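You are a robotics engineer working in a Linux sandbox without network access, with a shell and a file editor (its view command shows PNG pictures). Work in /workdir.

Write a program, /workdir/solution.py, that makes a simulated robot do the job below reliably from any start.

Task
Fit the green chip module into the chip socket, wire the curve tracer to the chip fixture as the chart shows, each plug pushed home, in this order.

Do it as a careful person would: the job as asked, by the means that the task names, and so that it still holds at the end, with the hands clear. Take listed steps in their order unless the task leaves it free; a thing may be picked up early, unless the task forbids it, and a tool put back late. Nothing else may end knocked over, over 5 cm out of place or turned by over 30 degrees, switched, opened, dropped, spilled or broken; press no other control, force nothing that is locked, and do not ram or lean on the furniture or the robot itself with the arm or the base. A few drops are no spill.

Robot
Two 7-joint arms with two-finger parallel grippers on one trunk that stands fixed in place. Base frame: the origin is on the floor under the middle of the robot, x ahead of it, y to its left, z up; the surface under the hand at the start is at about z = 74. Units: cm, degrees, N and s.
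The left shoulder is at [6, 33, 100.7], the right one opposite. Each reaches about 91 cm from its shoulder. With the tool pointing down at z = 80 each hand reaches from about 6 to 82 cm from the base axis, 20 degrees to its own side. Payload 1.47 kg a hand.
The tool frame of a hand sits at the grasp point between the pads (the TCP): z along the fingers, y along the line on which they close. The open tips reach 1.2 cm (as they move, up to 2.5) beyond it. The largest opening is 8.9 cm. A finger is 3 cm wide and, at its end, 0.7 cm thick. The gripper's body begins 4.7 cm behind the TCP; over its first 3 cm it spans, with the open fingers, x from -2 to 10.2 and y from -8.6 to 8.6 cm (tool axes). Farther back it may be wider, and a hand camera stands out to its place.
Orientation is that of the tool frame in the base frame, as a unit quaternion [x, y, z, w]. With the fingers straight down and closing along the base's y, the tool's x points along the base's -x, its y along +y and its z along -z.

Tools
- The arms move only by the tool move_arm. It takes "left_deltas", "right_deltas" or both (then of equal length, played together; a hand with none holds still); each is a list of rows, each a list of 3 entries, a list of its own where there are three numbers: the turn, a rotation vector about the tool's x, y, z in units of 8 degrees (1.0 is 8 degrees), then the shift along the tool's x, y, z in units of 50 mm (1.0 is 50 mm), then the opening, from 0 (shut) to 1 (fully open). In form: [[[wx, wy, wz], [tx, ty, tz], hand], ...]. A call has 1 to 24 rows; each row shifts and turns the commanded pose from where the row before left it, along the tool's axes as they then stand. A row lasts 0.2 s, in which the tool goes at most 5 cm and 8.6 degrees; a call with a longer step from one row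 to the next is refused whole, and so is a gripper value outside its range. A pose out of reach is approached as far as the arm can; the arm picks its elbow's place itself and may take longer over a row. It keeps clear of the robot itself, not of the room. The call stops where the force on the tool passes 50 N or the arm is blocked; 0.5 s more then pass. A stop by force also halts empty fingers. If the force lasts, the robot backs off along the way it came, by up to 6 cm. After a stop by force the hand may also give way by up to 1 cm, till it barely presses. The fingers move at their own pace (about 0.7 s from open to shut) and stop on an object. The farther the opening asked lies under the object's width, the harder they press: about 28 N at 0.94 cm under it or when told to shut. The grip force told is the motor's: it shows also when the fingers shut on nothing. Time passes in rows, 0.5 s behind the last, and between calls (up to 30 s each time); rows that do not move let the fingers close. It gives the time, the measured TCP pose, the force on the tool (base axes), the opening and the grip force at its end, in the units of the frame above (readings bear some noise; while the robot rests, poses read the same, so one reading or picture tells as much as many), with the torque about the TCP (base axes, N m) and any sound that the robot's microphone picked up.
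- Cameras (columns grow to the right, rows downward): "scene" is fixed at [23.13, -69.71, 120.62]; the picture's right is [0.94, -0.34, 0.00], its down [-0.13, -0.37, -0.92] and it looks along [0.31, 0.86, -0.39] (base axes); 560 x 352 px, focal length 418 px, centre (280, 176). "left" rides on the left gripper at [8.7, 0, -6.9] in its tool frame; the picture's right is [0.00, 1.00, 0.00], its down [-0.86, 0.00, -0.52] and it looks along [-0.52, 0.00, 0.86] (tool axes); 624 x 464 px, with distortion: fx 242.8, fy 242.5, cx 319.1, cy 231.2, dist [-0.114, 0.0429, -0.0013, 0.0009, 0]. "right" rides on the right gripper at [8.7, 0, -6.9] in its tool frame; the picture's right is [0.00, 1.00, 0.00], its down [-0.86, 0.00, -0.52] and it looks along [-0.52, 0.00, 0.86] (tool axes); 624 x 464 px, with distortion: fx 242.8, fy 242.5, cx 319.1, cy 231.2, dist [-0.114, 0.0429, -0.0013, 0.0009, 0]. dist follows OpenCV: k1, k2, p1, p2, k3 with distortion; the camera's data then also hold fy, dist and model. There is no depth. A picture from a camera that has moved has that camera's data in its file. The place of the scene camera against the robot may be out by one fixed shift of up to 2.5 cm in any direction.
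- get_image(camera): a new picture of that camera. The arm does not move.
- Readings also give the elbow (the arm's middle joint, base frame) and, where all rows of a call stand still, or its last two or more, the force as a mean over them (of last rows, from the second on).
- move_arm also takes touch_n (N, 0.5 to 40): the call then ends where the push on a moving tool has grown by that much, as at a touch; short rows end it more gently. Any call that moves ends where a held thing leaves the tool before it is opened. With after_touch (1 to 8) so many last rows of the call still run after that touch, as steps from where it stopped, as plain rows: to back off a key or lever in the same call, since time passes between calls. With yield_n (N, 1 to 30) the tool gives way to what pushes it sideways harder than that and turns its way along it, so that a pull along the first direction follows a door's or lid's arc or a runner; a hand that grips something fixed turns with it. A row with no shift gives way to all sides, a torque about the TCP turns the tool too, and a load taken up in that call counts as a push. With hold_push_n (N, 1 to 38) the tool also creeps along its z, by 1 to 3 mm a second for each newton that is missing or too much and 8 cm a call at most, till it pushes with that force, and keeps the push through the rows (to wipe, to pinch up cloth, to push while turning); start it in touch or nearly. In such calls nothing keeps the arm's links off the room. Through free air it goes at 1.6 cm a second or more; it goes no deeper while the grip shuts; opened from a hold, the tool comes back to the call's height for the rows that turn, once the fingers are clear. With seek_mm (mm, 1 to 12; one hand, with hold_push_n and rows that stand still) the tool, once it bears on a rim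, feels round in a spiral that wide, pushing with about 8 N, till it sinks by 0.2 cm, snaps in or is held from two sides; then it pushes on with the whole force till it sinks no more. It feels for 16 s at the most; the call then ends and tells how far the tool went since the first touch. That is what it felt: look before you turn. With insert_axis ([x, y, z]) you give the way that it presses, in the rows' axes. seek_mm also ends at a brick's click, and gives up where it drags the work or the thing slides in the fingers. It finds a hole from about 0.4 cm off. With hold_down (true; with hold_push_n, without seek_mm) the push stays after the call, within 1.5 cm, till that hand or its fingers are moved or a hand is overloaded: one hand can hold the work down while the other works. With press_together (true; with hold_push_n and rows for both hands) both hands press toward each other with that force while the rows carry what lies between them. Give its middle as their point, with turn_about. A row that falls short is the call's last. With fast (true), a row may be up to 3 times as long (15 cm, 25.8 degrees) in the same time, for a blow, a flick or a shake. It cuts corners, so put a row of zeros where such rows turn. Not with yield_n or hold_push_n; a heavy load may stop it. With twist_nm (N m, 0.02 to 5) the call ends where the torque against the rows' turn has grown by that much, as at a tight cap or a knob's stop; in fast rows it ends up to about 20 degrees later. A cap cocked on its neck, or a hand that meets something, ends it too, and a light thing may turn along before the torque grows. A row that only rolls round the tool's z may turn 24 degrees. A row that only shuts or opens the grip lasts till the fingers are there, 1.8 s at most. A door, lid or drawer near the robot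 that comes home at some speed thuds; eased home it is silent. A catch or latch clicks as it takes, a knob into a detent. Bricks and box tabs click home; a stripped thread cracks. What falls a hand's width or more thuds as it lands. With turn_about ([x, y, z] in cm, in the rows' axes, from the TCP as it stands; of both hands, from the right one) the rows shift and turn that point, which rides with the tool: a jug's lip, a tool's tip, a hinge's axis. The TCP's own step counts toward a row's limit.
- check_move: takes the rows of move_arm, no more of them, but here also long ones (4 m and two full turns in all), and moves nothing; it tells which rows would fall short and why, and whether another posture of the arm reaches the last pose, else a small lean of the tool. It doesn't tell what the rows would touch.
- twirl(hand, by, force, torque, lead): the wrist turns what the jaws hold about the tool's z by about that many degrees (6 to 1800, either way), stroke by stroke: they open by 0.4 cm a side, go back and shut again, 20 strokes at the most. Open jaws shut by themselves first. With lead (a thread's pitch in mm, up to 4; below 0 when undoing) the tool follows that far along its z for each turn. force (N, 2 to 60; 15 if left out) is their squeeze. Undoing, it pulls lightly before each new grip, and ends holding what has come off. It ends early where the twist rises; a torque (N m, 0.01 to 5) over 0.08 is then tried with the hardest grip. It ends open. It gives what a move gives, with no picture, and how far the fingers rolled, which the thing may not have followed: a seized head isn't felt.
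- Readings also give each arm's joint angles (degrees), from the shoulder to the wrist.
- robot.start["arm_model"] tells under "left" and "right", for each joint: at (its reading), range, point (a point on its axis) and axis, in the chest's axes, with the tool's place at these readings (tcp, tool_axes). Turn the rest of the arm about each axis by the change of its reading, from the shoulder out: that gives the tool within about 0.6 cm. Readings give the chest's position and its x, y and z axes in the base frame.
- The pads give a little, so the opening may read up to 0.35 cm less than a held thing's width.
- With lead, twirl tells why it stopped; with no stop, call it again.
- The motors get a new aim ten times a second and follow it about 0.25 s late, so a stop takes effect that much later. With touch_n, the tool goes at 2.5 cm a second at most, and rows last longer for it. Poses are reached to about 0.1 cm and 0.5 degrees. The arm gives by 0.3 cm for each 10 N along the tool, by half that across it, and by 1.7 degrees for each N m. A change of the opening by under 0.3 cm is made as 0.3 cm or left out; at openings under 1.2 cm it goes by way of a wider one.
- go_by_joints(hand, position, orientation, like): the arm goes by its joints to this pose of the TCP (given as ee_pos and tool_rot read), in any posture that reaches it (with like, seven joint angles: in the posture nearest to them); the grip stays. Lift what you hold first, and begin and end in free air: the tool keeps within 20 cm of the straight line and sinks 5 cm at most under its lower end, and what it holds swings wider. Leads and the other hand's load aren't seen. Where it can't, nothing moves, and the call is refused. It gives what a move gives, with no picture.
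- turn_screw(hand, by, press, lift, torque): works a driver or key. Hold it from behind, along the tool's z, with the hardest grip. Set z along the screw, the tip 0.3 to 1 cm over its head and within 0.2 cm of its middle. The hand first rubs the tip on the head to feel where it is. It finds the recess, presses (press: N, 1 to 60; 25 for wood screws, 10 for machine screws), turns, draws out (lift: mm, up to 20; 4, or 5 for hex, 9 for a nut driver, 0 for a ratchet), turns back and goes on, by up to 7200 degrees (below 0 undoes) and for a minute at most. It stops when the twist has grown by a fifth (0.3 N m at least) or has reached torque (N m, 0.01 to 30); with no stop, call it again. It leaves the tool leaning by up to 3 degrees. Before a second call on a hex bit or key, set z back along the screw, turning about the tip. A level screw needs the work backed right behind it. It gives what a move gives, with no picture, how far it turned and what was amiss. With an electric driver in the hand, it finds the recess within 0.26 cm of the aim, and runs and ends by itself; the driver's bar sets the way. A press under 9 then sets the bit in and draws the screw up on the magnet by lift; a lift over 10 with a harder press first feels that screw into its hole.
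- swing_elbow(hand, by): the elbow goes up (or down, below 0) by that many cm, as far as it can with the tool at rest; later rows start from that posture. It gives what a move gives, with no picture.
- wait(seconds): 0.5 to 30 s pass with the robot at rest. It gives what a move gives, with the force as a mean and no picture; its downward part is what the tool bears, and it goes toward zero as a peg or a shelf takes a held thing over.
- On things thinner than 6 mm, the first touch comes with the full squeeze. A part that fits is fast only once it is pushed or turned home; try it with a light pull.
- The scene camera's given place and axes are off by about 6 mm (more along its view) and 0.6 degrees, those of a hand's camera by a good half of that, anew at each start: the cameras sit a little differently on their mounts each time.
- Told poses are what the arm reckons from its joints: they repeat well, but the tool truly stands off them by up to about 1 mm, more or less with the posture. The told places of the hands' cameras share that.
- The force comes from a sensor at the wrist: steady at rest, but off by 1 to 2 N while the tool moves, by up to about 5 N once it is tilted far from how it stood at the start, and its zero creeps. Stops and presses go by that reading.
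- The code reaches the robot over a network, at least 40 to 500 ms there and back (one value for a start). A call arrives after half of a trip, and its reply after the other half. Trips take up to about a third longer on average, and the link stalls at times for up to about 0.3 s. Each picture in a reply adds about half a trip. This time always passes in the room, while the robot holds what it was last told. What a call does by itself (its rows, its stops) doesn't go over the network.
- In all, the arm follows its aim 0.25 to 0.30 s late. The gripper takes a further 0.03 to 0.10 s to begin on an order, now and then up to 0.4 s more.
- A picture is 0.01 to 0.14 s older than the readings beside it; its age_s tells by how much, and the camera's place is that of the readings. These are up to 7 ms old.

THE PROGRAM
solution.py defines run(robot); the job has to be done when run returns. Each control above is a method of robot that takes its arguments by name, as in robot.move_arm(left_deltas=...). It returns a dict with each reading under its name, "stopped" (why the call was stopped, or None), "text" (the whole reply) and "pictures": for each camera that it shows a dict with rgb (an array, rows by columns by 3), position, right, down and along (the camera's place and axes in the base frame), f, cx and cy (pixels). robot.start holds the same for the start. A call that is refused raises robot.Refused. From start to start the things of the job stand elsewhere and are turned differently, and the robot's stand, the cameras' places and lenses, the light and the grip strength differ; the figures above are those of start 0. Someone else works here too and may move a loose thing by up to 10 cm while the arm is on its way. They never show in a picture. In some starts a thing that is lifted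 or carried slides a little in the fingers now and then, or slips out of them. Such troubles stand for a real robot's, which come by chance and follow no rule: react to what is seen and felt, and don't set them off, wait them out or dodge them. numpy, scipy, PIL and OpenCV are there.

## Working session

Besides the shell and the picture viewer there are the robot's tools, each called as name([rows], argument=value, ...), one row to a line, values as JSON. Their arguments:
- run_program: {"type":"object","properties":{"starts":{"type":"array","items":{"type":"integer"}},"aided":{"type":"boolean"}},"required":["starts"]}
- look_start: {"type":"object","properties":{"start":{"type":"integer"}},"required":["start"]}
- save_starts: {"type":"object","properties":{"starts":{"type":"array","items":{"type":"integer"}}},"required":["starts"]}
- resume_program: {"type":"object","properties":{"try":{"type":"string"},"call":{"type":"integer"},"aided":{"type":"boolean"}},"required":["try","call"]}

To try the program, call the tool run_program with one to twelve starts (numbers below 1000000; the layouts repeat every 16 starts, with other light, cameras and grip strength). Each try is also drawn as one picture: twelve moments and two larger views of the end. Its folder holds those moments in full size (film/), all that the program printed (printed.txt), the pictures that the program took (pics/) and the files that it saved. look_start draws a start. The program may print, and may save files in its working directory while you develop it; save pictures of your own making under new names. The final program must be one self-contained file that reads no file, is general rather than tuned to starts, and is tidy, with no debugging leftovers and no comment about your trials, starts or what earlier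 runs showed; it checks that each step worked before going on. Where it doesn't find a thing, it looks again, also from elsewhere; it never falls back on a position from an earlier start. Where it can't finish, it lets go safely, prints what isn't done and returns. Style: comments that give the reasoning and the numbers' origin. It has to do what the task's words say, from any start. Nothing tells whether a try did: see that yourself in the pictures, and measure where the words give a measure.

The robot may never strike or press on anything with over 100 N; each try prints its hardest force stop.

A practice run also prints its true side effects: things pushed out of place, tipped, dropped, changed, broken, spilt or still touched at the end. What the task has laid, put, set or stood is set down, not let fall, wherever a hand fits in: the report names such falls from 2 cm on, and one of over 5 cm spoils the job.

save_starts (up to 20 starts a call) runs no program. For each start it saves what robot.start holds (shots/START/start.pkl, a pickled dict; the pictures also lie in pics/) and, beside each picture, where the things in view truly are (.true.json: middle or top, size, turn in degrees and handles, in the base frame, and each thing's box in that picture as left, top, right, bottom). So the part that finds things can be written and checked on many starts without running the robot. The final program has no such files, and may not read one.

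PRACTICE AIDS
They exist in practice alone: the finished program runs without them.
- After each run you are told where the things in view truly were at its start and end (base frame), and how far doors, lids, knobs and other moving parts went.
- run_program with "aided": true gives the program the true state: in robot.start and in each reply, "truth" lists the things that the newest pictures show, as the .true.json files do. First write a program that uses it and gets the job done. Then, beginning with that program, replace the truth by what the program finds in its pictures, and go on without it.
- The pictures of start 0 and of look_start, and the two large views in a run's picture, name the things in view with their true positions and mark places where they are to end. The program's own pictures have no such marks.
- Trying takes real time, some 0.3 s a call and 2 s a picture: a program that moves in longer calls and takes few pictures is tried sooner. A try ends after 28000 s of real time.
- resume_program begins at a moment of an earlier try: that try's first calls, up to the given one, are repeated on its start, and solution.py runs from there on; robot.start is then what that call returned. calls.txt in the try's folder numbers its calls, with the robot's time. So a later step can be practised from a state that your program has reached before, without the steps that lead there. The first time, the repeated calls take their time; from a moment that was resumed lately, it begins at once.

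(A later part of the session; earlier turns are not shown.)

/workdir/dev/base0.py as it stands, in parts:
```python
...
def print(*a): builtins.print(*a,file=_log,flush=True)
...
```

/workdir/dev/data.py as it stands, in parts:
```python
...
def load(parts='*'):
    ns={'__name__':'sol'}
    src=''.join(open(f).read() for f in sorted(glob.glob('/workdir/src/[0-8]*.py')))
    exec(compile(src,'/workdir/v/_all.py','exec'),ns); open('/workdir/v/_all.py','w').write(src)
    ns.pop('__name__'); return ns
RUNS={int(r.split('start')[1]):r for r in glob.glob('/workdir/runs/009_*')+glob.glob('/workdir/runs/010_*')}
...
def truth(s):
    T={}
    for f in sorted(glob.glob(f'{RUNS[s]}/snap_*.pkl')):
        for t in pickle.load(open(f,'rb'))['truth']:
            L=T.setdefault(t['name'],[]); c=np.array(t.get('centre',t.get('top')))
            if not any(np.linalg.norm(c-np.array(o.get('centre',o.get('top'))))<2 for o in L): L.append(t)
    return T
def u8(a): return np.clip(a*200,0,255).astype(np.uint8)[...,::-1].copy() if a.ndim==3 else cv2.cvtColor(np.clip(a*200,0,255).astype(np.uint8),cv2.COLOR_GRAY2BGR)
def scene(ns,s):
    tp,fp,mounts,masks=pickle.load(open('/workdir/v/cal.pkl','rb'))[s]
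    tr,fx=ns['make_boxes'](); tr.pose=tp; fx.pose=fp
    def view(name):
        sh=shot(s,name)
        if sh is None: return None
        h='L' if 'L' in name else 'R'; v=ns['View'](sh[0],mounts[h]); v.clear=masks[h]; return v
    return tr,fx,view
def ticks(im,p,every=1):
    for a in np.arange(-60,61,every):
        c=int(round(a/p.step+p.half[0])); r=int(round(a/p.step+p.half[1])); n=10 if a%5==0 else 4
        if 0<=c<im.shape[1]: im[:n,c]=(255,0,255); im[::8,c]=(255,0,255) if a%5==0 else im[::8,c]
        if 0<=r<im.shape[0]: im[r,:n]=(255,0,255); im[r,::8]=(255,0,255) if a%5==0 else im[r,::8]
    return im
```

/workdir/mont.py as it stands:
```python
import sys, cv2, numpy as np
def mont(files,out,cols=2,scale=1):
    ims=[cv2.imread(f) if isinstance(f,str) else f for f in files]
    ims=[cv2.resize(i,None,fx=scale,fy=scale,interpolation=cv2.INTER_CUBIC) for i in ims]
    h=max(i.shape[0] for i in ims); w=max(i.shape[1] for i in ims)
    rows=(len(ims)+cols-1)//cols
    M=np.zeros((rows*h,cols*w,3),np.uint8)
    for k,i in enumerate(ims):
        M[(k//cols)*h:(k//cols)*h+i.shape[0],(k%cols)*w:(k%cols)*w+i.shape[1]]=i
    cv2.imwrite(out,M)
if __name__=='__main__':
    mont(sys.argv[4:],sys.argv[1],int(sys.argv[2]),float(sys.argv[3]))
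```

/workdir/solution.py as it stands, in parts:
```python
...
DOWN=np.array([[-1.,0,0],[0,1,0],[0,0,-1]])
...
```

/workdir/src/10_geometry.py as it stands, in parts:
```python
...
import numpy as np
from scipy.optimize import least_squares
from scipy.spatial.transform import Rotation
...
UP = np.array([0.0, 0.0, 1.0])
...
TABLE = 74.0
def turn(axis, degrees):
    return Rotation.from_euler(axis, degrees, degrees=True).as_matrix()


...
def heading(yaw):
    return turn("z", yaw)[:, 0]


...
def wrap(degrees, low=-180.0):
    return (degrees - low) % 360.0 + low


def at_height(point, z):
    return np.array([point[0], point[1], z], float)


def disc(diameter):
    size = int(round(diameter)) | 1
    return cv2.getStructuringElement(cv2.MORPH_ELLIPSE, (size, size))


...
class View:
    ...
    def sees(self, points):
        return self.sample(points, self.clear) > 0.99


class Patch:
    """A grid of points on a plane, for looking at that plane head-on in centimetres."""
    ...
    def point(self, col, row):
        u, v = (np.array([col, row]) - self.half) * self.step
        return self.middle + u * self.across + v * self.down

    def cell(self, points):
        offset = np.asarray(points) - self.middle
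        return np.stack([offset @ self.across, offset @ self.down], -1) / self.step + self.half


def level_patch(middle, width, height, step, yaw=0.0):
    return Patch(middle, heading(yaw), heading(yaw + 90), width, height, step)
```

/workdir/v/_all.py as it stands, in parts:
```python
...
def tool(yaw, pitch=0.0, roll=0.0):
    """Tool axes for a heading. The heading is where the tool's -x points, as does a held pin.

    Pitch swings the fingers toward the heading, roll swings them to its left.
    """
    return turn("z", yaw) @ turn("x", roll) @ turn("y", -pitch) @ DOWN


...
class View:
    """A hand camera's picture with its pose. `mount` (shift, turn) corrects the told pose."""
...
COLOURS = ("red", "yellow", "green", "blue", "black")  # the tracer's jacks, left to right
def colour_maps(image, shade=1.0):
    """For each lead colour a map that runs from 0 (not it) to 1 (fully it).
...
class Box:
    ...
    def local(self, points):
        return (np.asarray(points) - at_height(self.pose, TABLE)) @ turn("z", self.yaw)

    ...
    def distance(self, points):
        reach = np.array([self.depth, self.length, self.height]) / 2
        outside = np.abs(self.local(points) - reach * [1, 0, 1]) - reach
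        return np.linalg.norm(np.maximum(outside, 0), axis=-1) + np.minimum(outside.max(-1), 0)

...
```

View /workdir/v/m.png

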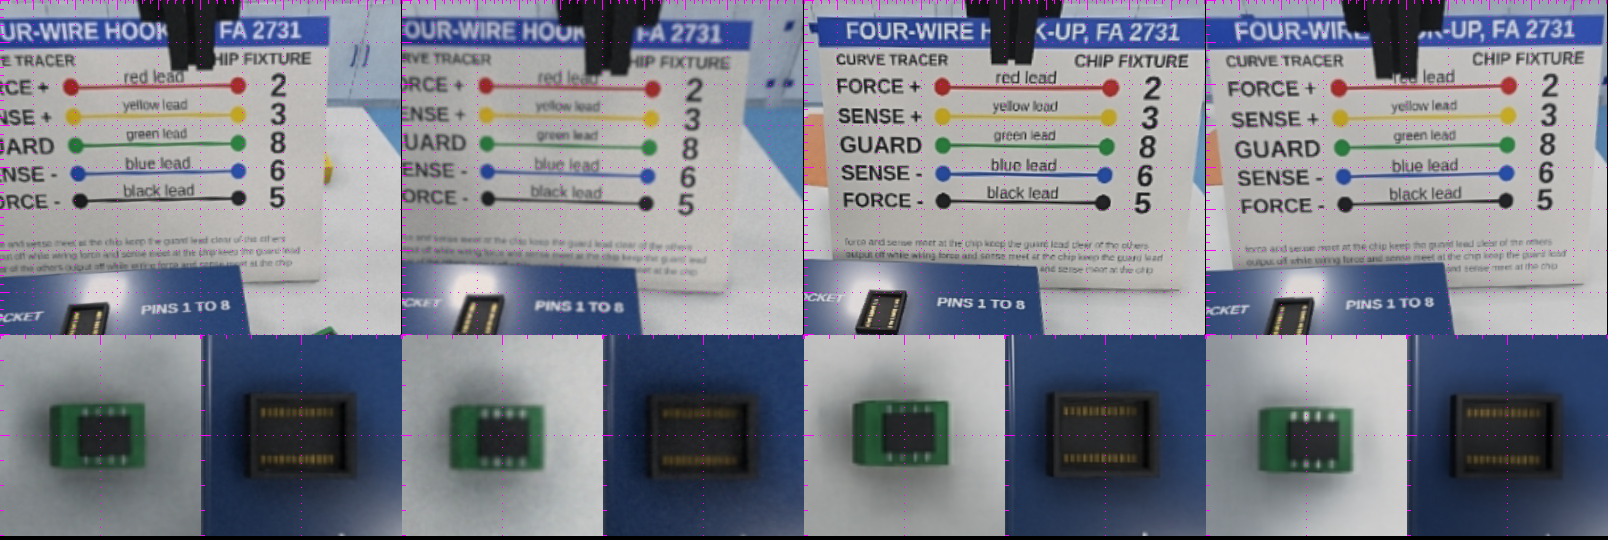

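```bash
cd /workdir; sed -i 's/from scipy.optimize import least_squares/from scipy.optimize import least_squares, linear_sum_assignment/' src/10_geometry.py; cat > src/30_things.py <<'E'
# ---------------------------------------------------------------- things on the table
BARREL = 1.2  # a plug: 1.5 pin, 3.0 barrel of this diameter, 1.0 strain relief
AXIS = TABLE + BARREL / 2
CHIP = np.array([3.4, 2.6, 1.6])  # the module's green body
SOCKET = np.array([4.25, 3.45, 0.6])  # the socket's rim, outside
SOCKET_BACK = 3.75  # its middle, behind the fixture's face


def local_white(image, step, size):
    """The white level round each cell, with everything narrower than `size` closed over."""
    level = cv2.GaussianBlur(image.max(-1), (0, 0), 0.1 / step)
    cells = round(size / step) | 1
    return np.maximum(cv2.morphologyEx(level, cv2.MORPH_CLOSE, np.ones((cells, cells))), 0.3)


def block(x0, x1, y0, y1, step=0.1):
    x, y = np.meshgrid(np.linspace(x0, x1, max(2, round((x1 - x0) / step) + 1)),
                       np.linspace(y0, y1, max(2, round((y1 - y0) / step) + 1)))
    return np.c_[x.ravel(), y.ravel()]


def both_sides(x0, x1, y0, y1):
    return np.r_[block(x0, x1, y0, y1), block(x0, x1, -y1, -y0)]


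def border(half, near, far):
    """Points in a band from `near` to `far` outside a rectangle (negative: inside)."""
    (a, b), keep = half, 0.3
    return np.r_[both_sides(keep - a, a - keep, b + near, b + far),
                 both_sides(keep - b, b - keep, a + near, a + far)[:, ::-1]]


def spread(pose, shifts, turns):
    """Poses (x, y, yaw) on a grid round one."""
    return np.stack(np.meshgrid(shifts, shifts, turns), -1).reshape(-1, 3) + pose


class TopView:
    """A picture laid flat on a level plane, sorted into colours, with hidden parts left out."""

    def __init__(self, view, boxes, middle, size, step=0.1):
        self.view, self.patch = view, level_patch(middle, *size, step)
        self.image = view.sample(self.patch.points)
        self.seen = view.sees(self.patch.points)
        for box in boxes:
            x, y, z = np.meshgrid([-0.2, box.depth + 30], np.array([-1, 1]) * (box.length / 2 + 0.2),
                                  [0, box.height + 0.1])
            self.hide(box.point(x, y, z).reshape(-1, 3))
            for index in box.plugged:
                x, y, z = np.meshgrid([0, -4.2], box.offsets[index] + np.array([-0.9, 0.9]),
                                      box.jack_height + np.array([-0.8, 0.8]))
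                self.hide(box.point(x, y, z).reshape(-1, 3))
        shade = local_white(self.image, step, 2.6)
        self.maps = {name: m * self.seen for name, m in colour_maps(self.image, shade).items()}
        busy = np.max(list(self.maps.values()), 0)
        self.bare = (self.seen & (busy < 0.45) & (self.image.min(-1) > 0.3)).astype(np.float32)

    def hide(self, corners):
        eye = self.view.origin
        scale = (eye[2] - self.patch.middle[2]) / np.maximum(eye[2] - corners[:, 2], 0.5)
        cells = self.patch.cell(eye + (corners - eye) * scale[:, None])
        covered = np.zeros(self.seen.shape, np.uint8)
        cv2.fillConvexPoly(covered, cv2.convexHull(np.round(cells).astype(np.int32)), 1)
        self.seen &= covered == 0

    def means(self, values, points, poses):
        """For each pose (x, y, yaw), the mean of a map over points given in that pose's frame."""
        poses = np.atleast_2d(poses)
        spin = np.exp(1j * np.radians(poses[:, 2:]))
        spots = (points @ [1, 1j]) * spin + (poses[:, :2] - self.patch.middle[:2]) @ [[1], [1j]]
        cells = np.stack([spots.real, spots.imag], -1) / self.patch.step + self.patch.half
        return cv2.remap(values, cells.astype(np.float32), None, cv2.INTER_LINEAR).mean(1)

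    def fit(self, terms, poses):
        """The pose near the given ones where a shape, [(map, points, weight)], fits best."""
        for shift, angle in ((0.12, 4.0), (0.05, 1.5), (0.02, 0.5), (0, 0)):
            scores = sum(w * self.means(values, points, poses) for values, points, w in terms)
            best = poses[np.argmax(scores)]
            poses = spread(best, np.arange(-2, 3) * shift, np.arange(-2, 3) * angle)
        return best, scores.max()

    def blobs(self, values, diameter, level):
        """Middles of the places where a disc of this diameter is filled to this level."""
        kernel = disc(diameter / self.patch.step).astype(np.float32)
        filled = cv2.filter2D(values, -1, kernel / kernel.sum())
        inside = (filled > level).astype(np.uint8)
        _, _, stats, middles = cv2.connectedComponentsWithStats(inside)
        return [self.patch.point(*middle) for stat, middle in zip(stats[1:], middles[1:])
                if stat[cv2.CC_STAT_AREA] * self.patch.step ** 2 < 14]

    def slant(self, pose):
        """How far an upright centimetre is spread along and across a thing at this pose."""
        sight = (at_height(pose, self.patch.middle[2]) - self.view.origin) @ turn("z", pose[2])
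        return np.abs(sight[:2] / sight[2])


def find_plugs(top, colour):
    """Poses of the loose plugs of a colour, best first: the barrel's middle, the pin's heading."""
    own, found = top.maps[colour], []
    for middle in top.blobs(own, 0.9, 0.72):
        poses = spread([*middle[:2], 0], [-0.8, -0.4, 0, 0.4, 0.8], np.arange(0, 360, 12))
        half = np.array([1.5, 0.6])
        for _ in range(2):
            a, b = half
            pose, score = top.fit([(own, block(0.1 - a, a - 0.1, 0.05 - b, b - 0.05, 0.15), 1.0),
                                   (own, both_sides(-1.3, 1.3, b + 0.05, b + 0.45), -0.7),
                                   (own, block(a + 0.1, a + 0.9, -0.5, 0.5), -0.5),  # the bare pin
                                   (own, both_sides(-a - 0.9, -a - 0.1, 0.45, 0.7), -0.3),
                                   (own, block(-a - 1.5, -a - 0.2, -0.1, 0.1), 0.4)], poses)
            along, across = top.slant(pose)
            half, poses = np.array([1.5 + 0.45 * along, 0.6 * np.hypot(1, across)]), pose[None]
        on_table = top.means(top.bare, border(half, 0.5, 2.0), pose)[0] > 0.3
        if score > 0.8 and on_table and all(np.hypot(*(pose - p)[:2]) > 1 for _, p in found):
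            found.append((score, pose))
    return [pose for _, pose in sorted(found, key=lambda item: -item[0])]


def find_chip(top):
    """The module's pose (yaw along its long side) in a top view at half its height, or None."""
    green, best = top.maps["green"], (0.75, None)
    black = colour_maps(top.image)["black"]
    closed = cv2.morphologyEx(green, cv2.MORPH_CLOSE, disc(2.4 / top.patch.step))
    for middle in top.blobs(closed, 2.2, 0.7):
        poses = spread([*middle[:2], 0], np.arange(-3, 4) * 0.3, np.arange(0, 180, 10))
        half = CHIP[:2] / 2 + 0.2
        for _ in range(3):
            pose, score = top.fit([(green, border(half, -0.35, 0), 1.0),
                                   (green, border(half, 0, 0.35), -1.0)], poses)
            half = (CHIP[:2] + CHIP[2] * top.slant(pose)) / 2
            poses = spread(pose, [0], [0, 90])
        score += 2 * min(top.means(black, block(-1, 1, -0.7, 0.7), pose)[0], 0.2)  # the chip on it
        if score > best[0]:
            best = (score, pose)
    return best[1]


def find_socket(view, fixture):
    """The socket's pose from above: a rectangle in the navy top that has no blue in it."""
    middle = fixture.point(SOCKET_BACK, 0, fixture.height + SOCKET[2] / 2)
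    top = TopView(view, [], middle, (12, 12), 0.04)
    tint = (top.image[..., 2] - top.image[..., 0]) / (top.image[..., 2] + 0.05)
    plain = np.clip((0.42 - tint) / 0.3, 0, 1) * np.clip((0.6 - top.image[..., 2]) / 0.2, 0, 1)
    start = np.array([*middle[:2], fixture.yaw])
    half = (SOCKET[:2] + SOCKET[2] * top.slant(start)) / 2
    pose, score = top.fit([(plain, border(half, -0.3, 0), 1.0), (plain, border(half, 0, 0.3), -1.0)],
                          spread(start, np.arange(-4, 5) * 0.2, [0]))
    return pose if score > 0.35 else None


# ---------------------------------------------------------------- the chart
def chart_row(values, patch):
    """The two dots (cells) of the chart's line in one colour, or None."""
    small, large = (np.hypot(*np.mgrid[-14:15, -14:15]) * patch.step < r for r in (0.7, 1.6))
    halo = large & (np.hypot(*np.mgrid[-14:15, -14:15]) * patch.step > 1.2)
    roundness = cv2.filter2D(values, -1, (small / small.sum() - halo / halo.sum()).astype(np.float32))
    dots = np.argwhere((roundness > 0.45) & (roundness == cv2.dilate(roundness, disc(11))))[:, ::-1]
    thick, best = cv2.dilate(values, disc(5)), (1.0, None)
    for left in dots:
        for right in dots:
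            run, rise = (right - left) * patch.step
            if 14 < run < 27 and abs(rise) < 0.25 * run:
                line = np.round(np.linspace(left, right, 40)).astype(int)
                score = (np.percentile(thick[line[:, 1], line[:, 0]], 15)
                         + min(roundness[left[1], left[0]], roundness[right[1], right[0]]))
                if score > best[0]:
                    best = (score, np.array([left, right], float))
    return best[1]


def read_chart(view, face_view, fixture):
    """[(colour, fixture jack index)] in the chart's order from the top, or None.

    Each row is a line in the lead's colour, from the tracer's jack of that colour to a digit.
    The fixture's jacks are numbered in the same type, so its face supplies the samples.
    """
    # The chart leans back by some 35 degrees, about 23 cm behind the fixture's face.
    patch = Patch(fixture.point(23, -5, 12), heading(-90), turn("y", 35) @ -UP, 80, 44, 0.12)
    image = view.sample(patch.points)
    shade = local_white(image, patch.step, 3.2)
    rows = {name: chart_row(values * view.sees(patch.points), patch)
            for name, values in colour_maps(image, shade).items()}
    if any(row is None for row in rows.values()):
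        return None
    order = sorted(rows, key=lambda name: rows[name][1, 1])
    down = (rows[order[-1]][1] - rows[order[0]][1]) / (len(order) - 1)
    ink, likeness = 1 - image.mean(-1) / shade, []
    for name in order:
        left, right = rows[name]
        # On the sheet a digit is 0.245 of the line's length past its end and rows are 0.172 of
        # it apart. Cut out at this scale, it is as large as those on the fixture at 0.05 cm.
        axes = np.c_[(right - left) / 240, down / 0.172 / 240]
        corner = right + 0.245 * (right - left) - axes @ [28, 28]
        digit = cv2.warpAffine(ink, np.c_[axes, corner], (57, 57),
                               flags=cv2.INTER_CUBIC | cv2.WARP_INVERSE_MAP)
        likeness.append([])
        for offset in fixture.offsets:
            sample = Patch(fixture.point(0, offset, fixture.jack_height + 2.1),
                           heading(fixture.yaw - 90), -UP, 1.7, 2.0, 0.05)
            sample = cv2.GaussianBlur(face_view.sample(sample.points).min(-1), (0, 0), 1.0)
            likeness[-1].append(cv2.matchTemplate(digit, sample, cv2.TM_CCOEFF_NORMED).max())
    likeness = np.array(likeness)
    _, jacks = linear_sum_assignment(-likeness)
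    if (jacks != likeness.argmax(1)).any() or likeness.max(1).min() < 0.75:
        return None
    return list(zip(order, jacks.tolist()))


E
cd dev; cat > t_things.py <<'E'
from data import *
import time
ns=load(); globals().update(ns)
lsa=linear_sum_assignment; LK=[]
ns['linear_sum_assignment']=lambda m:(LK.append(-m),lsa(m))[1]
for s in sorted(RUNS):
    tr,fx,view=scene(globals(),s); T=truth(s); t0=time.time()
    r=read_chart(view('chart'),view('nearR'),fx); o=np.sort(LK[-1],1)
    print(s,None if r is None else ''.join(c[0]+str(j+1) for c,j in r),'%.2f %.2f'%(o[:,-1].min(),(o[:,-1]-o[:,-2]).min()),end=' ')
    c=T['green chip module'][0]; tp=np.r_[c['centre'][:2],c['yaw']+90]
    for nm in ('lookR','chipfar','chip'):
        v=view(nm); mid=at_height(v.origin+[8,0,0],74.8) if nm!='chip' else at_height(tp,74.8)
        p=find_chip(TopView(v,(tr,fx),mid,(50,70) if nm!='chip' else (16,16),0.1 if nm!='chip' else 0.04))
        print(nm,None if p is None else np.r_[(p-tp)[:2],wrap(2*(p-tp)[2])/2].round(2),end=' ')
    k=find_socket(view('socket'),fx); print('sock',None if k is None else np.r_[fx.local(at_height(k,0))[:2],k[2]-fx.yaw],end=' ')
    miss=[];errs=[];extra=[]
    tops=[TopView(view(n),(tr,fx),at_height(view(n).origin+[6,0,0],AXIS),(44,64)) for n in ('lookL','lookR')]
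    for col in COLOURS:
        F=[p for top in tops for p in find_plugs(top,col)]; used=set()
        C=[np.array(t['centre'][:2]) for t in T[col+' test plug']]
        for i,c in enumerate(C):
            d=[np.linalg.norm(p[:2]+0.25*heading(p[2])[:2]-c) for p in F]; ok=[j for j in range(len(F)) if d[j]<1.0]; used|=set(ok)
            if not ok: miss.append((col,c))
            else:
                errs.append(min(d))
                for j in ok:
                    if np.sign(np.sin(np.radians(F[j][2])))!=np.sign(c[1]-C[1-i][1]): print('DIR',col,F[j],end='')
        extra+=[(col,F[j]) for j in range(len(F)) if j not in used]
    print('plugs max %.2f'%max(errs),'miss',miss,'extra',extra,'t %.1f'%(time.time()-t0))
E
python3 t_things.py
```

```text
16 r2y3g8b6b5 0.96 0.08 lookR None chipfar [ 0.25 -0.03 -2.  ] chip [ 0.17  0.11 -0.5 ] sock [3.84 0.02 0.  ] Traceback (most recent call last):
  File "/workdir/dev/t_things.py", line 27, in <module>
    if np.sign(np.sin(np.radians(F[j][2])))!=np.sign(c[1]-C[1-i][1]): print('DIR',col,F[j],end='')
                                                          ~^^^^^
IndexError: list index out of range
```

```bash
cd /workdir/dev; sed -i "s/np.sign(c\[1\]-C\[1-i\]\[1\])/np.sign(c[1]-T[col+' test lead'][0]['centre'][1])/" t_things.py; python3 t_things.py | sed 's/array//g'
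```

```text
16 r2y3g8b6b5 0.96 0.08 lookR None chipfar [ 0.25 -0.03 -2.  ] chip [ 0.17  0.11 -0.5 ] sock [3.84 0.02 0.  ] plugs max 0.63 miss [] extra [('yellow', ([ 55.34, -11.74, 270.  ]))] t 1.2
17 r2y3g8b6b5 0.96 0.09 lookR [ 0.02 -0.13 -4.  ] chipfar None chip [ 0.06 -0.14  0.  ] sock [3.8  0.13 0.5 ] plugs max 0.25 miss [] extra [] t 1.2
18 r2y3g8b6b5 0.96 0.07 lookR None chipfar None chip [-0.09 -0.04  0.  ] sock [ 3.68 -0.05  0.  ] plugs max 0.26 miss [] extra [] t 1.0
19 r2y3g8b6b5 0.95 0.08 lookR None chipfar [ 0.02 -0.08 -1.  ] chip None sock [3.88 0.05 0.  ] plugs max 0.13 miss [] extra [('red', ([ 51.89,   8.32, 103.  ]))] t 1.2
20 None 0.36 0.01 lookR None chipfar [ 0.59 -0.05 89.5 ] chip [ 0.15 -0.35  0.5 ] sock [ 3.78 -0.02  0.  ] plugs max 0.45 miss [] extra [] t 1.0
21 None 0.37 0.01 lookR None chipfar None chip [0.11 0.   0.5 ] sock [3.82 0.07 0.5 ] plugs max 0.31 miss [] extra [('yellow', ([ 48.92,  -0.18, 264.5 ]))] t 1.0
22 None 0.37 0.01 lookR None chipfar [0.13 0.02 0.5 ] chip [ 0.06 -0.04  1.  ] sock [ 3.8  -0.02  0.5 ] plugs max 0.62 miss [] extra [('yellow', ([ 54.85, -13.79, 294.  ]))] t 1.0
23 None 0.38 0.00 lookR None chipfar [ 0.26 -0.23  0.  ] chip [-0.06 -0.2  -1.  ] sock [3.9  0.05 0.  ] plugs max 0.18 miss [] extra [('yellow', ([ 51.63, -21.81, 265.5 ]))] t 1.0
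24 r2y3g8b6b5 0.95 0.07 lookR [ 0.17 -0.21 -0.5 ] chipfar None chip [ 0.18 -0.03 -0.5 ] sock [ 3.78 -0.03  0.  ] plugs max 0.28 miss [] extra [] t 0.9
25 None 0.41 0.01 lookR None chipfar None chip [ 0.03 -0.08  0.  ] sock [ 3.88 -0.06  0.  ] plugs max 0.41 miss [] extra [('yellow', ([ 50.34, -23.74, 270.  ]))] t 1.0
26 r2y3g8b6b5 0.95 0.08 lookR [ 0.18 -0.11  0.  ] chipfar None chip [ 0.17  0.09 -0.5 ] sock [3.82 0.03 0.  ] plugs max 0.29 miss [] extra [] t 1.1
27 r2y3g8b6b5 0.95 0.08 lookR [0.55 0.13 1.  ] chipfar None chip [ 0.27 -0.2   1.  ] sock [3.84 0.05 0.5 ] plugs max 0.62 miss [] extra [] t 0.9
28 r2y3g8b6b5 0.94 0.08 lookR None chipfar [0.1  0.03 0.5 ] chip [-0.   -0.09 -0.5 ] sock [ 3.85 -0.05  0.  ] plugs max 0.20 miss [] extra [] t 1.0
29 None 0.94 0.08 lookR None chipfar [0.12 0.17 0.  ] chip None sock [3.9  0.08 0.  ] plugs max 0.20 miss [] extra [] t 0.9
30 None 0.40 0.01 lookR None chipfar None chip [0.03 0.06 0.  ] sock [3.93 0.05 0.  ] plugs max 0.25 miss [] extra [] t 0.9
31 r2y3g8b6b5 0.95 0.08 lookR None chipfar [ 0.51 -0.08 -2.  ] chip [-0.03 -0.18  0.  ] sock [ 3.82  0.01 -0.5 ] plugs max 0.44 miss [] extra [('yellow', ([ 59.62,  -6.43, 277.5 ]))] t 1.0
```

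```bash
cd /workdir/dev; cat > t_dbg.py <<'E'
from data import *
ns=load(); globals().update(ns)
ims=[]
for s in (20,25,29):
    tr,fx,view=scene(globals(),s); v=view('chart')
    patch = Patch(fx.point(23, -5, 12), heading(-90), turn("y", 35) @ -UP, 80, 44, 0.12)
    image=v.sample(patch.points); shade=local_white(image,patch.step,3.2); im=u8(image)
    for n,m in colour_maps(image,shade).items():
        r=chart_row(m*v.sees(patch.points),patch)
        if r is not None: cv2.line(im,tuple(r[0].astype(int)),tuple(r[1].astype(int)),(255,0,255),1)
    ims.append(im[:300,100:600])
row=[]
for s,nm in ((19,'chip'),(29,'chip'),(18,'chipfar'),(21,'chipfar'),(22,'lookR'),(25,'lookR')):
    tr,fx,view=scene(globals(),s); c=truth(s)['green chip module'][0]
    top=TopView(view(nm),(tr,fx),at_height(c['centre'],74.8),(12,12),0.1)
    row.append(cv2.resize(np.hstack([u8(top.image),u8(top.maps['green'])]),(250,125)))
ims+= [np.hstack(row[i:i+2]) for i in (0,2,4)]
mont(ims,'/workdir/v/m.png',3,1); im=cv2.imread('/workdir/v/m.png'); cv2.imwrite('/workdir/v/m.png',im[:430])
E
python3 t_dbg.py
```

```text
(no output)
```

View /workdir/v/m.png

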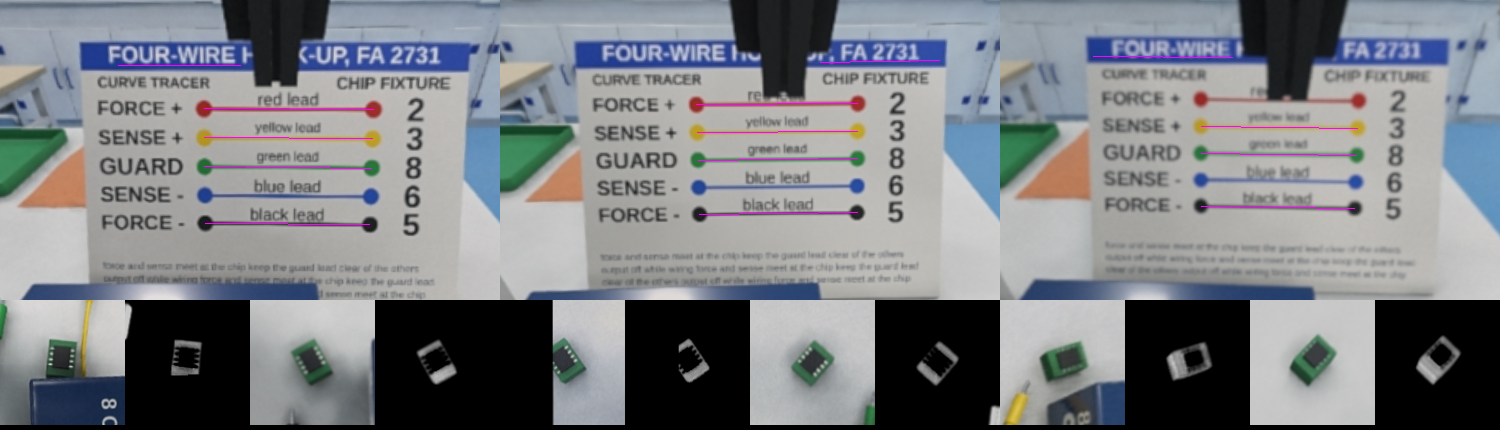

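```bash
cd /workdir; python3 - <<'E'
s=open('src/30_things.py').read()
a=s.index('def find_chip'); b=s.index('def find_socket')
s=s[:a]+'''def find_chip(top):
    """The module's pose (yaw along its long side) in a top view at half its height, or None."""
    green, black = np.clip(1.25 * top.maps["green"], 0, 1), top.maps["black"]
    body = cv2.morphologyEx(np.clip(green + black, 0, 1), cv2.MORPH_CLOSE, disc(0.6 / top.patch.step))
    best = (0.9, None)
    for middle in top.blobs(body, 2.2, 0.8):
        for yaw in range(0, 180, 30):
            pose, shifts = np.array([*middle[:2], yaw]), np.arange(-2, 3) * 0.3
            for _ in range(2):
                half = (CHIP[:2] + CHIP[2] * top.slant(pose)) / 2
                inside, outside = border(half, -0.3, 0), border(half, 0, 0.3)
                pose, score = top.fit([(body, inside, 0.5), (green, inside, 0.5), (green, outside, -0.8),
                                       (body, outside, -0.2)], spread(pose, shifts, [-10, 0, 10]))
                shifts = [0]
            frame = top.means(green, inside, pose)[0]
            score += min(top.means(black, block(-1, 1, -0.7, 0.7), pose)[0], 0.5)  # the chip on it
            if score > best[0] and frame > 0.35:
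                best = (score, pose)
    return best[1]


'''+s[b:]
s=s.replace('''                line = np.round(np.linspace(left, right, 40)).astype(int)
                score = (np.percentile(thick[line[:, 1], line[:, 0]], 15)
                         + min(roundness[left[1], left[0]], roundness[right[1], right[0]]))
''','''                cols, rows = np.round(np.linspace(left, right, 40)).astype(int).T
                beside = values[np.clip(rows + [[-7], [7]], 0, len(values) - 1), cols]
                score = (np.percentile(thick[rows, cols], 15) - beside.mean(1).max()
                         + min(roundness[left[1], left[0]], roundness[right[1], right[0]]))
''').replace("thick, best = cv2.dilate(values, disc(5)), (1.0, None)","thick, best = cv2.dilate(values, disc(5)), (0.75, None)")
open('src/30_things.py','w').write(s)
E
cd dev; python3 t_things.py | sed 's/array//g; s/plugs.*//'
```

```text
16 r2y3g8b6b5 0.96 0.08 lookR None chipfar [ 0.23 -0.01 -1.5 ] chip [ 0.17  0.09 -0.5 ] sock [3.84 0.02 0.  ] 
17 r2y3g8b6b5 0.96 0.09 lookR [ 0.04 -0.11 -3.  ] chipfar None chip [ 0.02 -0.11 -0.5 ] sock [3.8  0.13 0.5 ] 
18 r2y3g8b6b5 0.96 0.07 lookR None chipfar [ 0.13 -0.14  0.5 ] chip [-0.07 -0.03  0.5 ] sock [ 3.68 -0.05  0.  ] 
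19 r2y3g8b6b5 0.95 0.08 lookR None chipfar [-0.   -0.08 -1.  ] chip [-0.12 -0.15 -0.5 ] sock [3.88 0.05 0.  ] 
20 r2y3g8b6b5 0.96 0.07 lookR None chipfar [ 0.5  -0.09  0.  ] chip [ 0.15 -0.29  0.5 ] sock [ 3.78 -0.02  0.  ] 
21 r2y3g8b6b5 0.96 0.06 lookR [ 0.05  0.08 -2.5 ] chipfar [ 0.02  0.08 -0.5 ] chip [0.09 0.02 0.5 ] sock [3.82 0.07 0.5 ] 
22 r2y3g8b6b5 0.96 0.07 lookR [ 0.24 -0.11 -1.5 ] chipfar [0.11 0.04 0.5 ] chip [ 0.06 -0.03  0.  ] sock [ 3.8  -0.02  0.5 ] 
23 r2y3g8b6b5 0.96 0.06 lookR [ 0.28 -0.34 -0.5 ] chipfar [ 0.22 -0.18  0.  ] chip [-0.07 -0.21  0.  ] sock [3.9  0.05 0.  ] 
24 r2y3g8b6b5 0.95 0.07 lookR [ 0.16 -0.17 -1.  ] chipfar [ 0.13 -0.16  0.  ] chip [ 0.2  -0.02  0.  ] sock [ 3.78 -0.03  0.  ] 
25 r2y3g8b6b5 0.96 0.06 lookR [ 0.05 -0.24 -2.  ] chipfar [-0.01 -0.15 -0.5 ] chip [ 0.02 -0.07  0.  ] sock [ 3.88 -0.06  0.  ] 
26 r2y3g8b6b5 0.95 0.08 lookR [ 0.15 -0.06  0.  ] chipfar [0.09 0.02 0.  ] chip [ 0.12  0.06 -0.5 ] sock [3.82 0.03 0.  ] 
27 r2y3g8b6b5 0.95 0.08 lookR [0.53 0.14 0.5 ] chipfar None chip [ 0.28 -0.19  0.5 ] sock [3.84 0.05 0.5 ] 
28 r2y3g8b6b5 0.94 0.08 lookR None chipfar [0.07 0.02 0.5 ] chip [ 0.01 -0.05 -1.  ] sock [ 3.85 -0.05  0.  ] 
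29 r2y3g8b6b5 0.97 0.05 lookR [ 0.22  0.05 -0.5 ] chipfar [0.12 0.17 0.  ] chip [-0.04  0.01  0.  ] sock [3.9  0.08 0.  ] 
30 r2y3g8b6b5 0.95 0.04 lookR None chipfar None chip [-0.01  0.06  0.5 ] sock [3.93 0.05 0.  ] 
31 r2y3g8b6b5 0.95 0.08 lookR [ 0.52 -0.1   2.  ] chipfar [ 0.45 -0.03 -1.  ] chip [-0.01 -0.15  0.  ] sock [ 3.82  0.01 -0.5 ] 
```

```bash
cd /workdir/dev; cat > t_near.py <<'E'
from data import *
ns=load(); globals().update(ns)
def ray(v,uv):
    K=np.array([[v.focal[0],0,v.centre[0]],[0,v.focal[1],v.centre[1]],[0,0,1]])
    n=cv2.undistortPoints(np.array(uv,float).reshape(-1,1,2),K,v.dist).reshape(-1,2); return np.c_[n,np.ones(len(n))]@v.axes.T
ims=[]
for s in sorted(RUNS):
    tr,fx,view=scene(globals(),s)
    tops=[TopView(view(n),(tr,fx),at_height(view(n).origin+[6,0,0],AXIS),(44,64)) for n in ('lookL','lookR','chipfar')]
    out=[];P=[]
    for col in COLOURS:
        F=[]
        for p in [p for top in tops for p in find_plugs(top,col)]:
            if all(np.hypot(*(p-q)[:2])>1.5 for q in F): F.append(p)
        for p in F:
            c=at_height(p,AXIS); b=min((tr,fx),key=lambda b:b.distance(c))
            if b.distance(c)<6.8: l=b.local(c); out.append(f"{col[:3]} {b.name[-3:]} {l[0]:.1f},{l[1]:.1f}@{wrap(p[2]-b.yaw):.0f}")
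    c=truth(s)['green chip module'][0]; l=fx.local(c['centre'])
    print(s%16,'fx',tr.local(fx.point(0,0,0))[:2].round(1),'chip %.0f,%.1f@%.0f'%(l[0],l[1],wrap(2*(c['yaw']+90-fx.yaw))/2),'|',' ; '.join(out))
    if s in (19,26,30,28):
        p=Patch(tr.point(0,-20,0),heading(-90),heading(180),130,80,.25); acc=np.zeros(p.points.shape,np.float32)
        for n in ('frontL','frontR','chart','chipfar','lookL','lookR'):
            v=view(n); m=v.sees(p.points); acc[m]=v.sample(p.points)[m]
        ims.append(ticks(u8(acc),p,5))
mont(ims,'/workdir/v/m.png',2,1)
E
python3 t_near.py
```

```text
0 fx [ -2.  -28.9] chip 5,-23.0@23 | yel cer -4.9,13.3@89 ; yel ure -4.0,-10.9@-94 ; gre ure -5.3,-2.6@-81
1 fx [ -1.4 -28.4] chip -7,-26.8@-34 | yel ure -1.3,-3.7@-76
2 fx [  0.4 -30.7] chip -16,-24.7@55 | yel cer -3.3,1.2@93
3 fx [ -2.1 -28.2] chip 3,-17.6@-82 | red ure -5.1,-4.5@-89 ; yel cer -3.6,-1.0@96 ; yel ure 4.5,-15.7@93
4 fx [  0.2 -29.7] chip 7,-22.4@90 | yel cer -6.4,14.1@90 ; yel ure -4.5,-9.3@-86
5 fx [ -2.4 -30.7] chip -8,-26.5@-47 | yel ure -3.7,-3.3@-94
6 fx [ -1.9 -29. ] chip 2,-17.9@-15 | yel ure -2.9,-13.7@-63
7 fx [ -0.9 -30.5] chip 4,-26.4@48 | yel cer -3.4,8.0@83
8 fx [ -2.  -29.6] chip -16,-26.8@26 | yel cer -6.5,7.7@91 ; yel ure -3.0,-16.5@-86
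9 fx [ -2.1 -30.7] chip -7,-26.7@-48 | yel cer -4.0,11.3@87 ; yel ure -3.3,-11.2@-92
10 fx [ -0.7 -30.5] chip -7,-22.9@23 | yel ure -5.7,-5.2@-84
11 fx [ -1.  -29.9] chip -10,-25.9@-76 | yel ure -3.8,-0.3@-97
12 fx [ -1.3 -30.1] chip 2,-18.5@-84 | yel cer -6.0,10.5@83
13 fx [ -2.1 -30. ] chip -5,-14.6@63 | yel ure -3.4,-3.7@-92
14 fx [ -1.9 -29.4] chip -22,-15.6@13 | yel cer -3.0,4.0@98 ; yel ure 7.2,-19.6@-80
15 fx [ -1.3 -29. ] chip 8,-20.0@50 | yel ure -3.9,-11.2@-78
```

View /workdir/v/m.png

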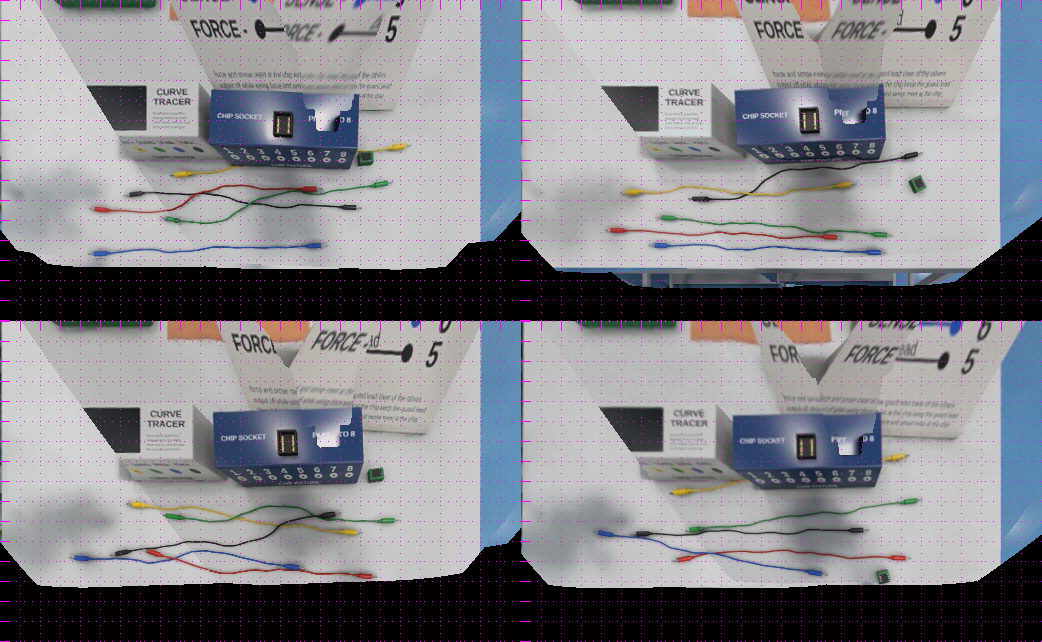

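```bash
cd /workdir; cat > src/40_hand.py <<'E'
# ---------------------------------------------------------------- a hand
FULL_OPENING = 8.89
# A posture with the elbow out, in which the last joint has room for a heading of 0.
EASY_POSTURE = [86.0, -51.0, -59.0, 138.5, -43.0, 78.0, -129.0]


class Stuck(Exception):
    """A step could not be done."""


def finger_reach(opening):
    """How far the tips stand beyond the TCP; they swing back as they open."""
    return float(np.interp(opening, [2.6, 4.0, 6.0, FULL_OPENING], [2.48, 2.39, 2.08, 1.2]))


def gripper_points(opening):
    """Points on the gripper's outline in the tool frame, measured on side views of it."""
    tip, pad = finger_reach(opening), opening / 2
    knuckle = np.array([5.2 + 0.42 * opening, -3.65 - 0.3 * opening])
    points = [(x, pad + y, z) for x in (-1.5, 0, 1.5)
              for y, z in ((0, tip), (0.7, tip), (1.35, tip - 1), (1.35, -1))]
    points += [(x, y, z) for x in (-0.8, 0.8) for y, z in np.linspace([pad + 1.35, -1.2], knuckle, 6)]
    points += [(x, y, -4.7) for x in (-2.3, 2.6) for y in (0, 2.6, 5.2)]  # the body
    points += [(-3.1, 5.2, -9), (3.3, 5.2, -9), (-5.7, 1.8, -7.8)]
    points += [(7.0, 2.2, -7.7), (9.6, 2.2, -6.0), (10.8, 2.2, -8.0)]  # the camera
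    points = np.array(points)
    return np.r_[points, points * [1, -1, 1]]


class Hand:
    """One arm with its gripper and camera. A pose is (position, yaw, pitch, roll), see tool()."""

    def __init__(self, robot, readings, name):
        self.robot, self.readings, self.name = robot, readings, name
        self.side = 1 if name == "left" else -1
        self.opening = min(self.width, FULL_OPENING)
        self.mount = np.zeros(6)
        self.fingers = None  # where the shut fingers are in the picture

    @property
    def position(self):
        return np.array(self.readings[self.name + "_ee_pos"], float)

    @property
    def axes(self):
        return Rotation.from_quat(self.readings[self.name + "_tool_rot"]).as_matrix()

    @property
    def force(self):
        return np.array(self.readings[self.name + "_contact_force"], float)

    @property
    def width(self):
        return self.readings[self.name + "_gripper_width"]

    @property
    def last_joint(self):
        return self.readings[self.name + "_joint angles"][6]

    @property
    def angles(self):
        """Yaw, pitch and roll. The last joint reads about -150 at a yaw of 0, and counts turns."""
        yaw, roll, pitch = Rotation.from_matrix(self.axes @ DOWN).as_euler("ZXY", degrees=True)
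        return np.array([self.side * wrap(self.side * yaw, self.last_joint + 150 - 180), -pitch, roll])

    def rows(self, poses, speed):
        """Rows through the poses at `speed` cm a row. Turns keep off the last joint's end stop."""
        rows, here, angles, axes = [], self.position, self.angles, self.axes
        for position, *goal in poses:
            goal = np.r_[goal, 0, 0][:3] if goal else angles.copy()
            goal[0] = self.side * wrap(self.side * goal[0], -50)
            count = int(np.ceil(max(np.linalg.norm(position - here) / speed,
                                    np.linalg.norm(goal - angles) / 7.0, 1)))
            shift = (position - here) / count
            for step in np.linspace(angles, goal, count + 1)[1:]:
                spin = Rotation.from_matrix(axes.T @ tool(*step)).as_rotvec(degrees=True)
                rows.append([(spin / 8).tolist(), (axes.T @ shift / 5).tolist(),
                             self.opening / FULL_OPENING])
                axes = tool(*step)
            here, angles = np.array(position, float), goal
        return rows

    def play(self, rows, **options):
        """Runs rows, 24 to a call. False if the robot stopped them."""
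        for first in range(0, len(rows), 24):
            part = {self.name + "_deltas": rows[first:first + 24]}
            self.readings.update(self.robot.move_arm(**part, **options))
            if self.readings["stopped"]:
                return False
        return True

    def move(self, *poses, speed=4.5, touch=None):
        """Goes through the poses; one without angles keeps those before it. True if it arrived."""
        options = {} if touch is None else {"touch_n": touch}
        return (self.play(self.rows(poses, speed), **options)
                and "out of reach" not in self.readings["text"])

    def shift(self, by, **options):
        """Moves by this much without turning. It adds to whatever the arm is pushing with."""
        count = int(np.ceil(np.linalg.norm(by) / options.pop("speed", 4.5) + 1e-6))
        row = [[0, 0, 0], (self.axes.T @ by / count / 5).tolist(), self.opening / FULL_OPENING]
        return self.play([row] * count, **options)

    def hold(self, rows=1, **options):
        return self.play([[[0, 0, 0], [0, 0, 0], self.opening / FULL_OPENING]] * rows, **options)

    def grip(self, opening):
        self.opening = opening
        self.hold()

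    def reaches(self, *poses):
        """Whether the arm can follow these poses from where it stands."""
        rows = self.rows(poses, 400.0)
        return self.robot.check_move(**{self.name + "_deltas": rows})

    def unwind(self, position, *angles):
        """Goes to a pose in free air by the joints, into the easy posture."""
        self.readings.update(self.robot.go_by_joints(
            hand=self.name, position=[float(v) for v in position], like=EASY_POSTURE,
            orientation=Rotation.from_matrix(tool(*angles)).as_quat().tolist()))

    def heard(self, sound):
        return sound in self.readings["text"].partition("heard:")[2]

    def look(self):
        view = View(self.robot.get_image(camera=self.name)["pictures"][self.name], self.mount)
        if self.fingers is not None:
            self.mask(view)
        return view

    def mask(self, view):
        # At the fingers a centimetre is 22 pixels; below row 385 come the knuckles and the body.
        wider = np.ones((7, 7 + 2 * round(12 * self.width)), np.uint8)
        view.clear = 1 - cv2.dilate(self.fingers, wider).astype(np.float32)
        view.clear[385:] = 0


E
cat > dev/hook.py <<'E'


# ======================================================================== DEV ONLY
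import builtins as _b, pickle as _pk, time as _tm, traceback as _tb, inspect as _ins
_log = open("log.txt", "w")
np.set_printoptions(precision=2, suppress=True, linewidth=200)
def note(*a): _b.print("  #", *a, file=_log, flush=True)
def print(*a): _b.print("PRINT", *a, file=_log, flush=True); _b.print(*a)
class _Proxy:
    def __init__(s, r): s._r = r; s.start = r.start; s.Refused = r.Refused; s.n = 0; s.k = 0; s.truth = r.start.get("truth"); s.t0 = _tm.time()
    def _who(s):
        return "/".join(f.function for f in _ins.stack(0)[2:9] if f.function not in ("play", "move", "call", "run", "_real_run", "<module>", "hold", "shift", "look"))[:46]
    def __getattr__(s, name):
        def call(**kw):
            s.k += 1
            try: r = getattr(s._r, name)(**kw)
            except s.Refused as e:
                note("REFUSED", name, e); raise
            if name == "get_image":
                s.n += 1; s.truth = r.get("truth"); cam = kw["camera"]; p = dict(r["pictures"][cam])
                p["png"] = cv2.imencode(".png", p.pop("rgb")[..., ::-1])[1]
                job = globals().get("_job")
                st = None if job is None else dict(boxes=[(b.pose, dict(b.plugged)) for b in job.boxes], hands={h.name: (h.mount.copy(), h.width, h.position, h.axes, None if h.fingers is None else np.packbits(h.fingers)) for h in job.hands})
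                _pk.dump(dict(pic=p, cam=cam, truth=s.truth, state=st), open(f"p{s.n:03d}.pkl", "wb"))
                _b.print(f"{s.k} PIC {s.n} {cam} {s._who()}", file=_log, flush=True)
            elif name == "check_move":
                _b.print(s.k, "check", r["text"][:160].replace("\n", " "), file=_log, flush=True)
            else:
                h = kw.get("hand") or ("left" if "left_deltas" in kw else "right")
                o = {k: v for k, v in kw.items() if k not in ("left_deltas", "right_deltas", "hand", "like", "position", "orientation")}
                ex = [l for l in r["text"].split("\n") if l and not l.startswith(("left_", "right_", "chest", "time_s"))]
                ex = " | ".join(l[:150] for l in ex if "as much as was asked" not in l)
                _b.print(s.k, f"[{r['time_s']:.0f}/{_tm.time()-s.t0:.0f}]", h[0].upper(), s._who(), len(kw.get(h + "_deltas", [])), o or "", r[h + "_ee_pos"], "F", r[h + "_contact_force"], "w", r[h + "_gripper_width"], "j7", r[h + "_joint angles"][6], "STOP" if r["stopped"] else "", ex, file=_log, flush=True)
            return r
        return call
_init = Job.__init__
def _init2(self, robot):
    global _job
    _init(self, robot); _job = self
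Job.__init__ = _init2
_real_run = run
def run(robot):
    try: (globals().get("experiment") or _real_run)(_Proxy(robot))
    except Exception:
        _tb.print_exc(file=_log); _log.flush(); raise
E
cat > build.sh <<'E'
#!/bin/bash
# build.sh [dev [experiment.py]]  -> solution.py
cd /workdir
if [ "$1" = dev ]; then cat src/[0-9]*.py dev/hook.py $2 > solution.py; else cat src/[0-9]*.py | python3 dev/strip_notes.py > solution.py; fi
python3 -m py_compile solution.py && wc -l solution.py
E
cat > dev/strip_notes.py <<'E'
import sys,re
sys.stdout.write(''.join(l for l in sys.stdin if not re.match(r'\s*note\(',l)))
E
chmod +x build.sh; grep -h -A3 "check" runs/*/calls.txt | head -5; grep -h -i -E "out of reach|heard|went since" runs/00[3-8]*/printed.txt runs/00[3-8]*/log.txt 2>/dev/null| cut -c1-420 | sort | uniq | awk 'NR%6==1' | head -6
```

```text
   >> ['the right tool went since the first touch: [6.44, 1.49, -0.1]', 'heard: snap', 'stopped in row 4 (right hand): it sank and bears again, or is held from two sides; the commanded pose is now the measured one'] [0.1, 0.03, -0.32] [0.036, 0.998, 0.011, -0.041]
```

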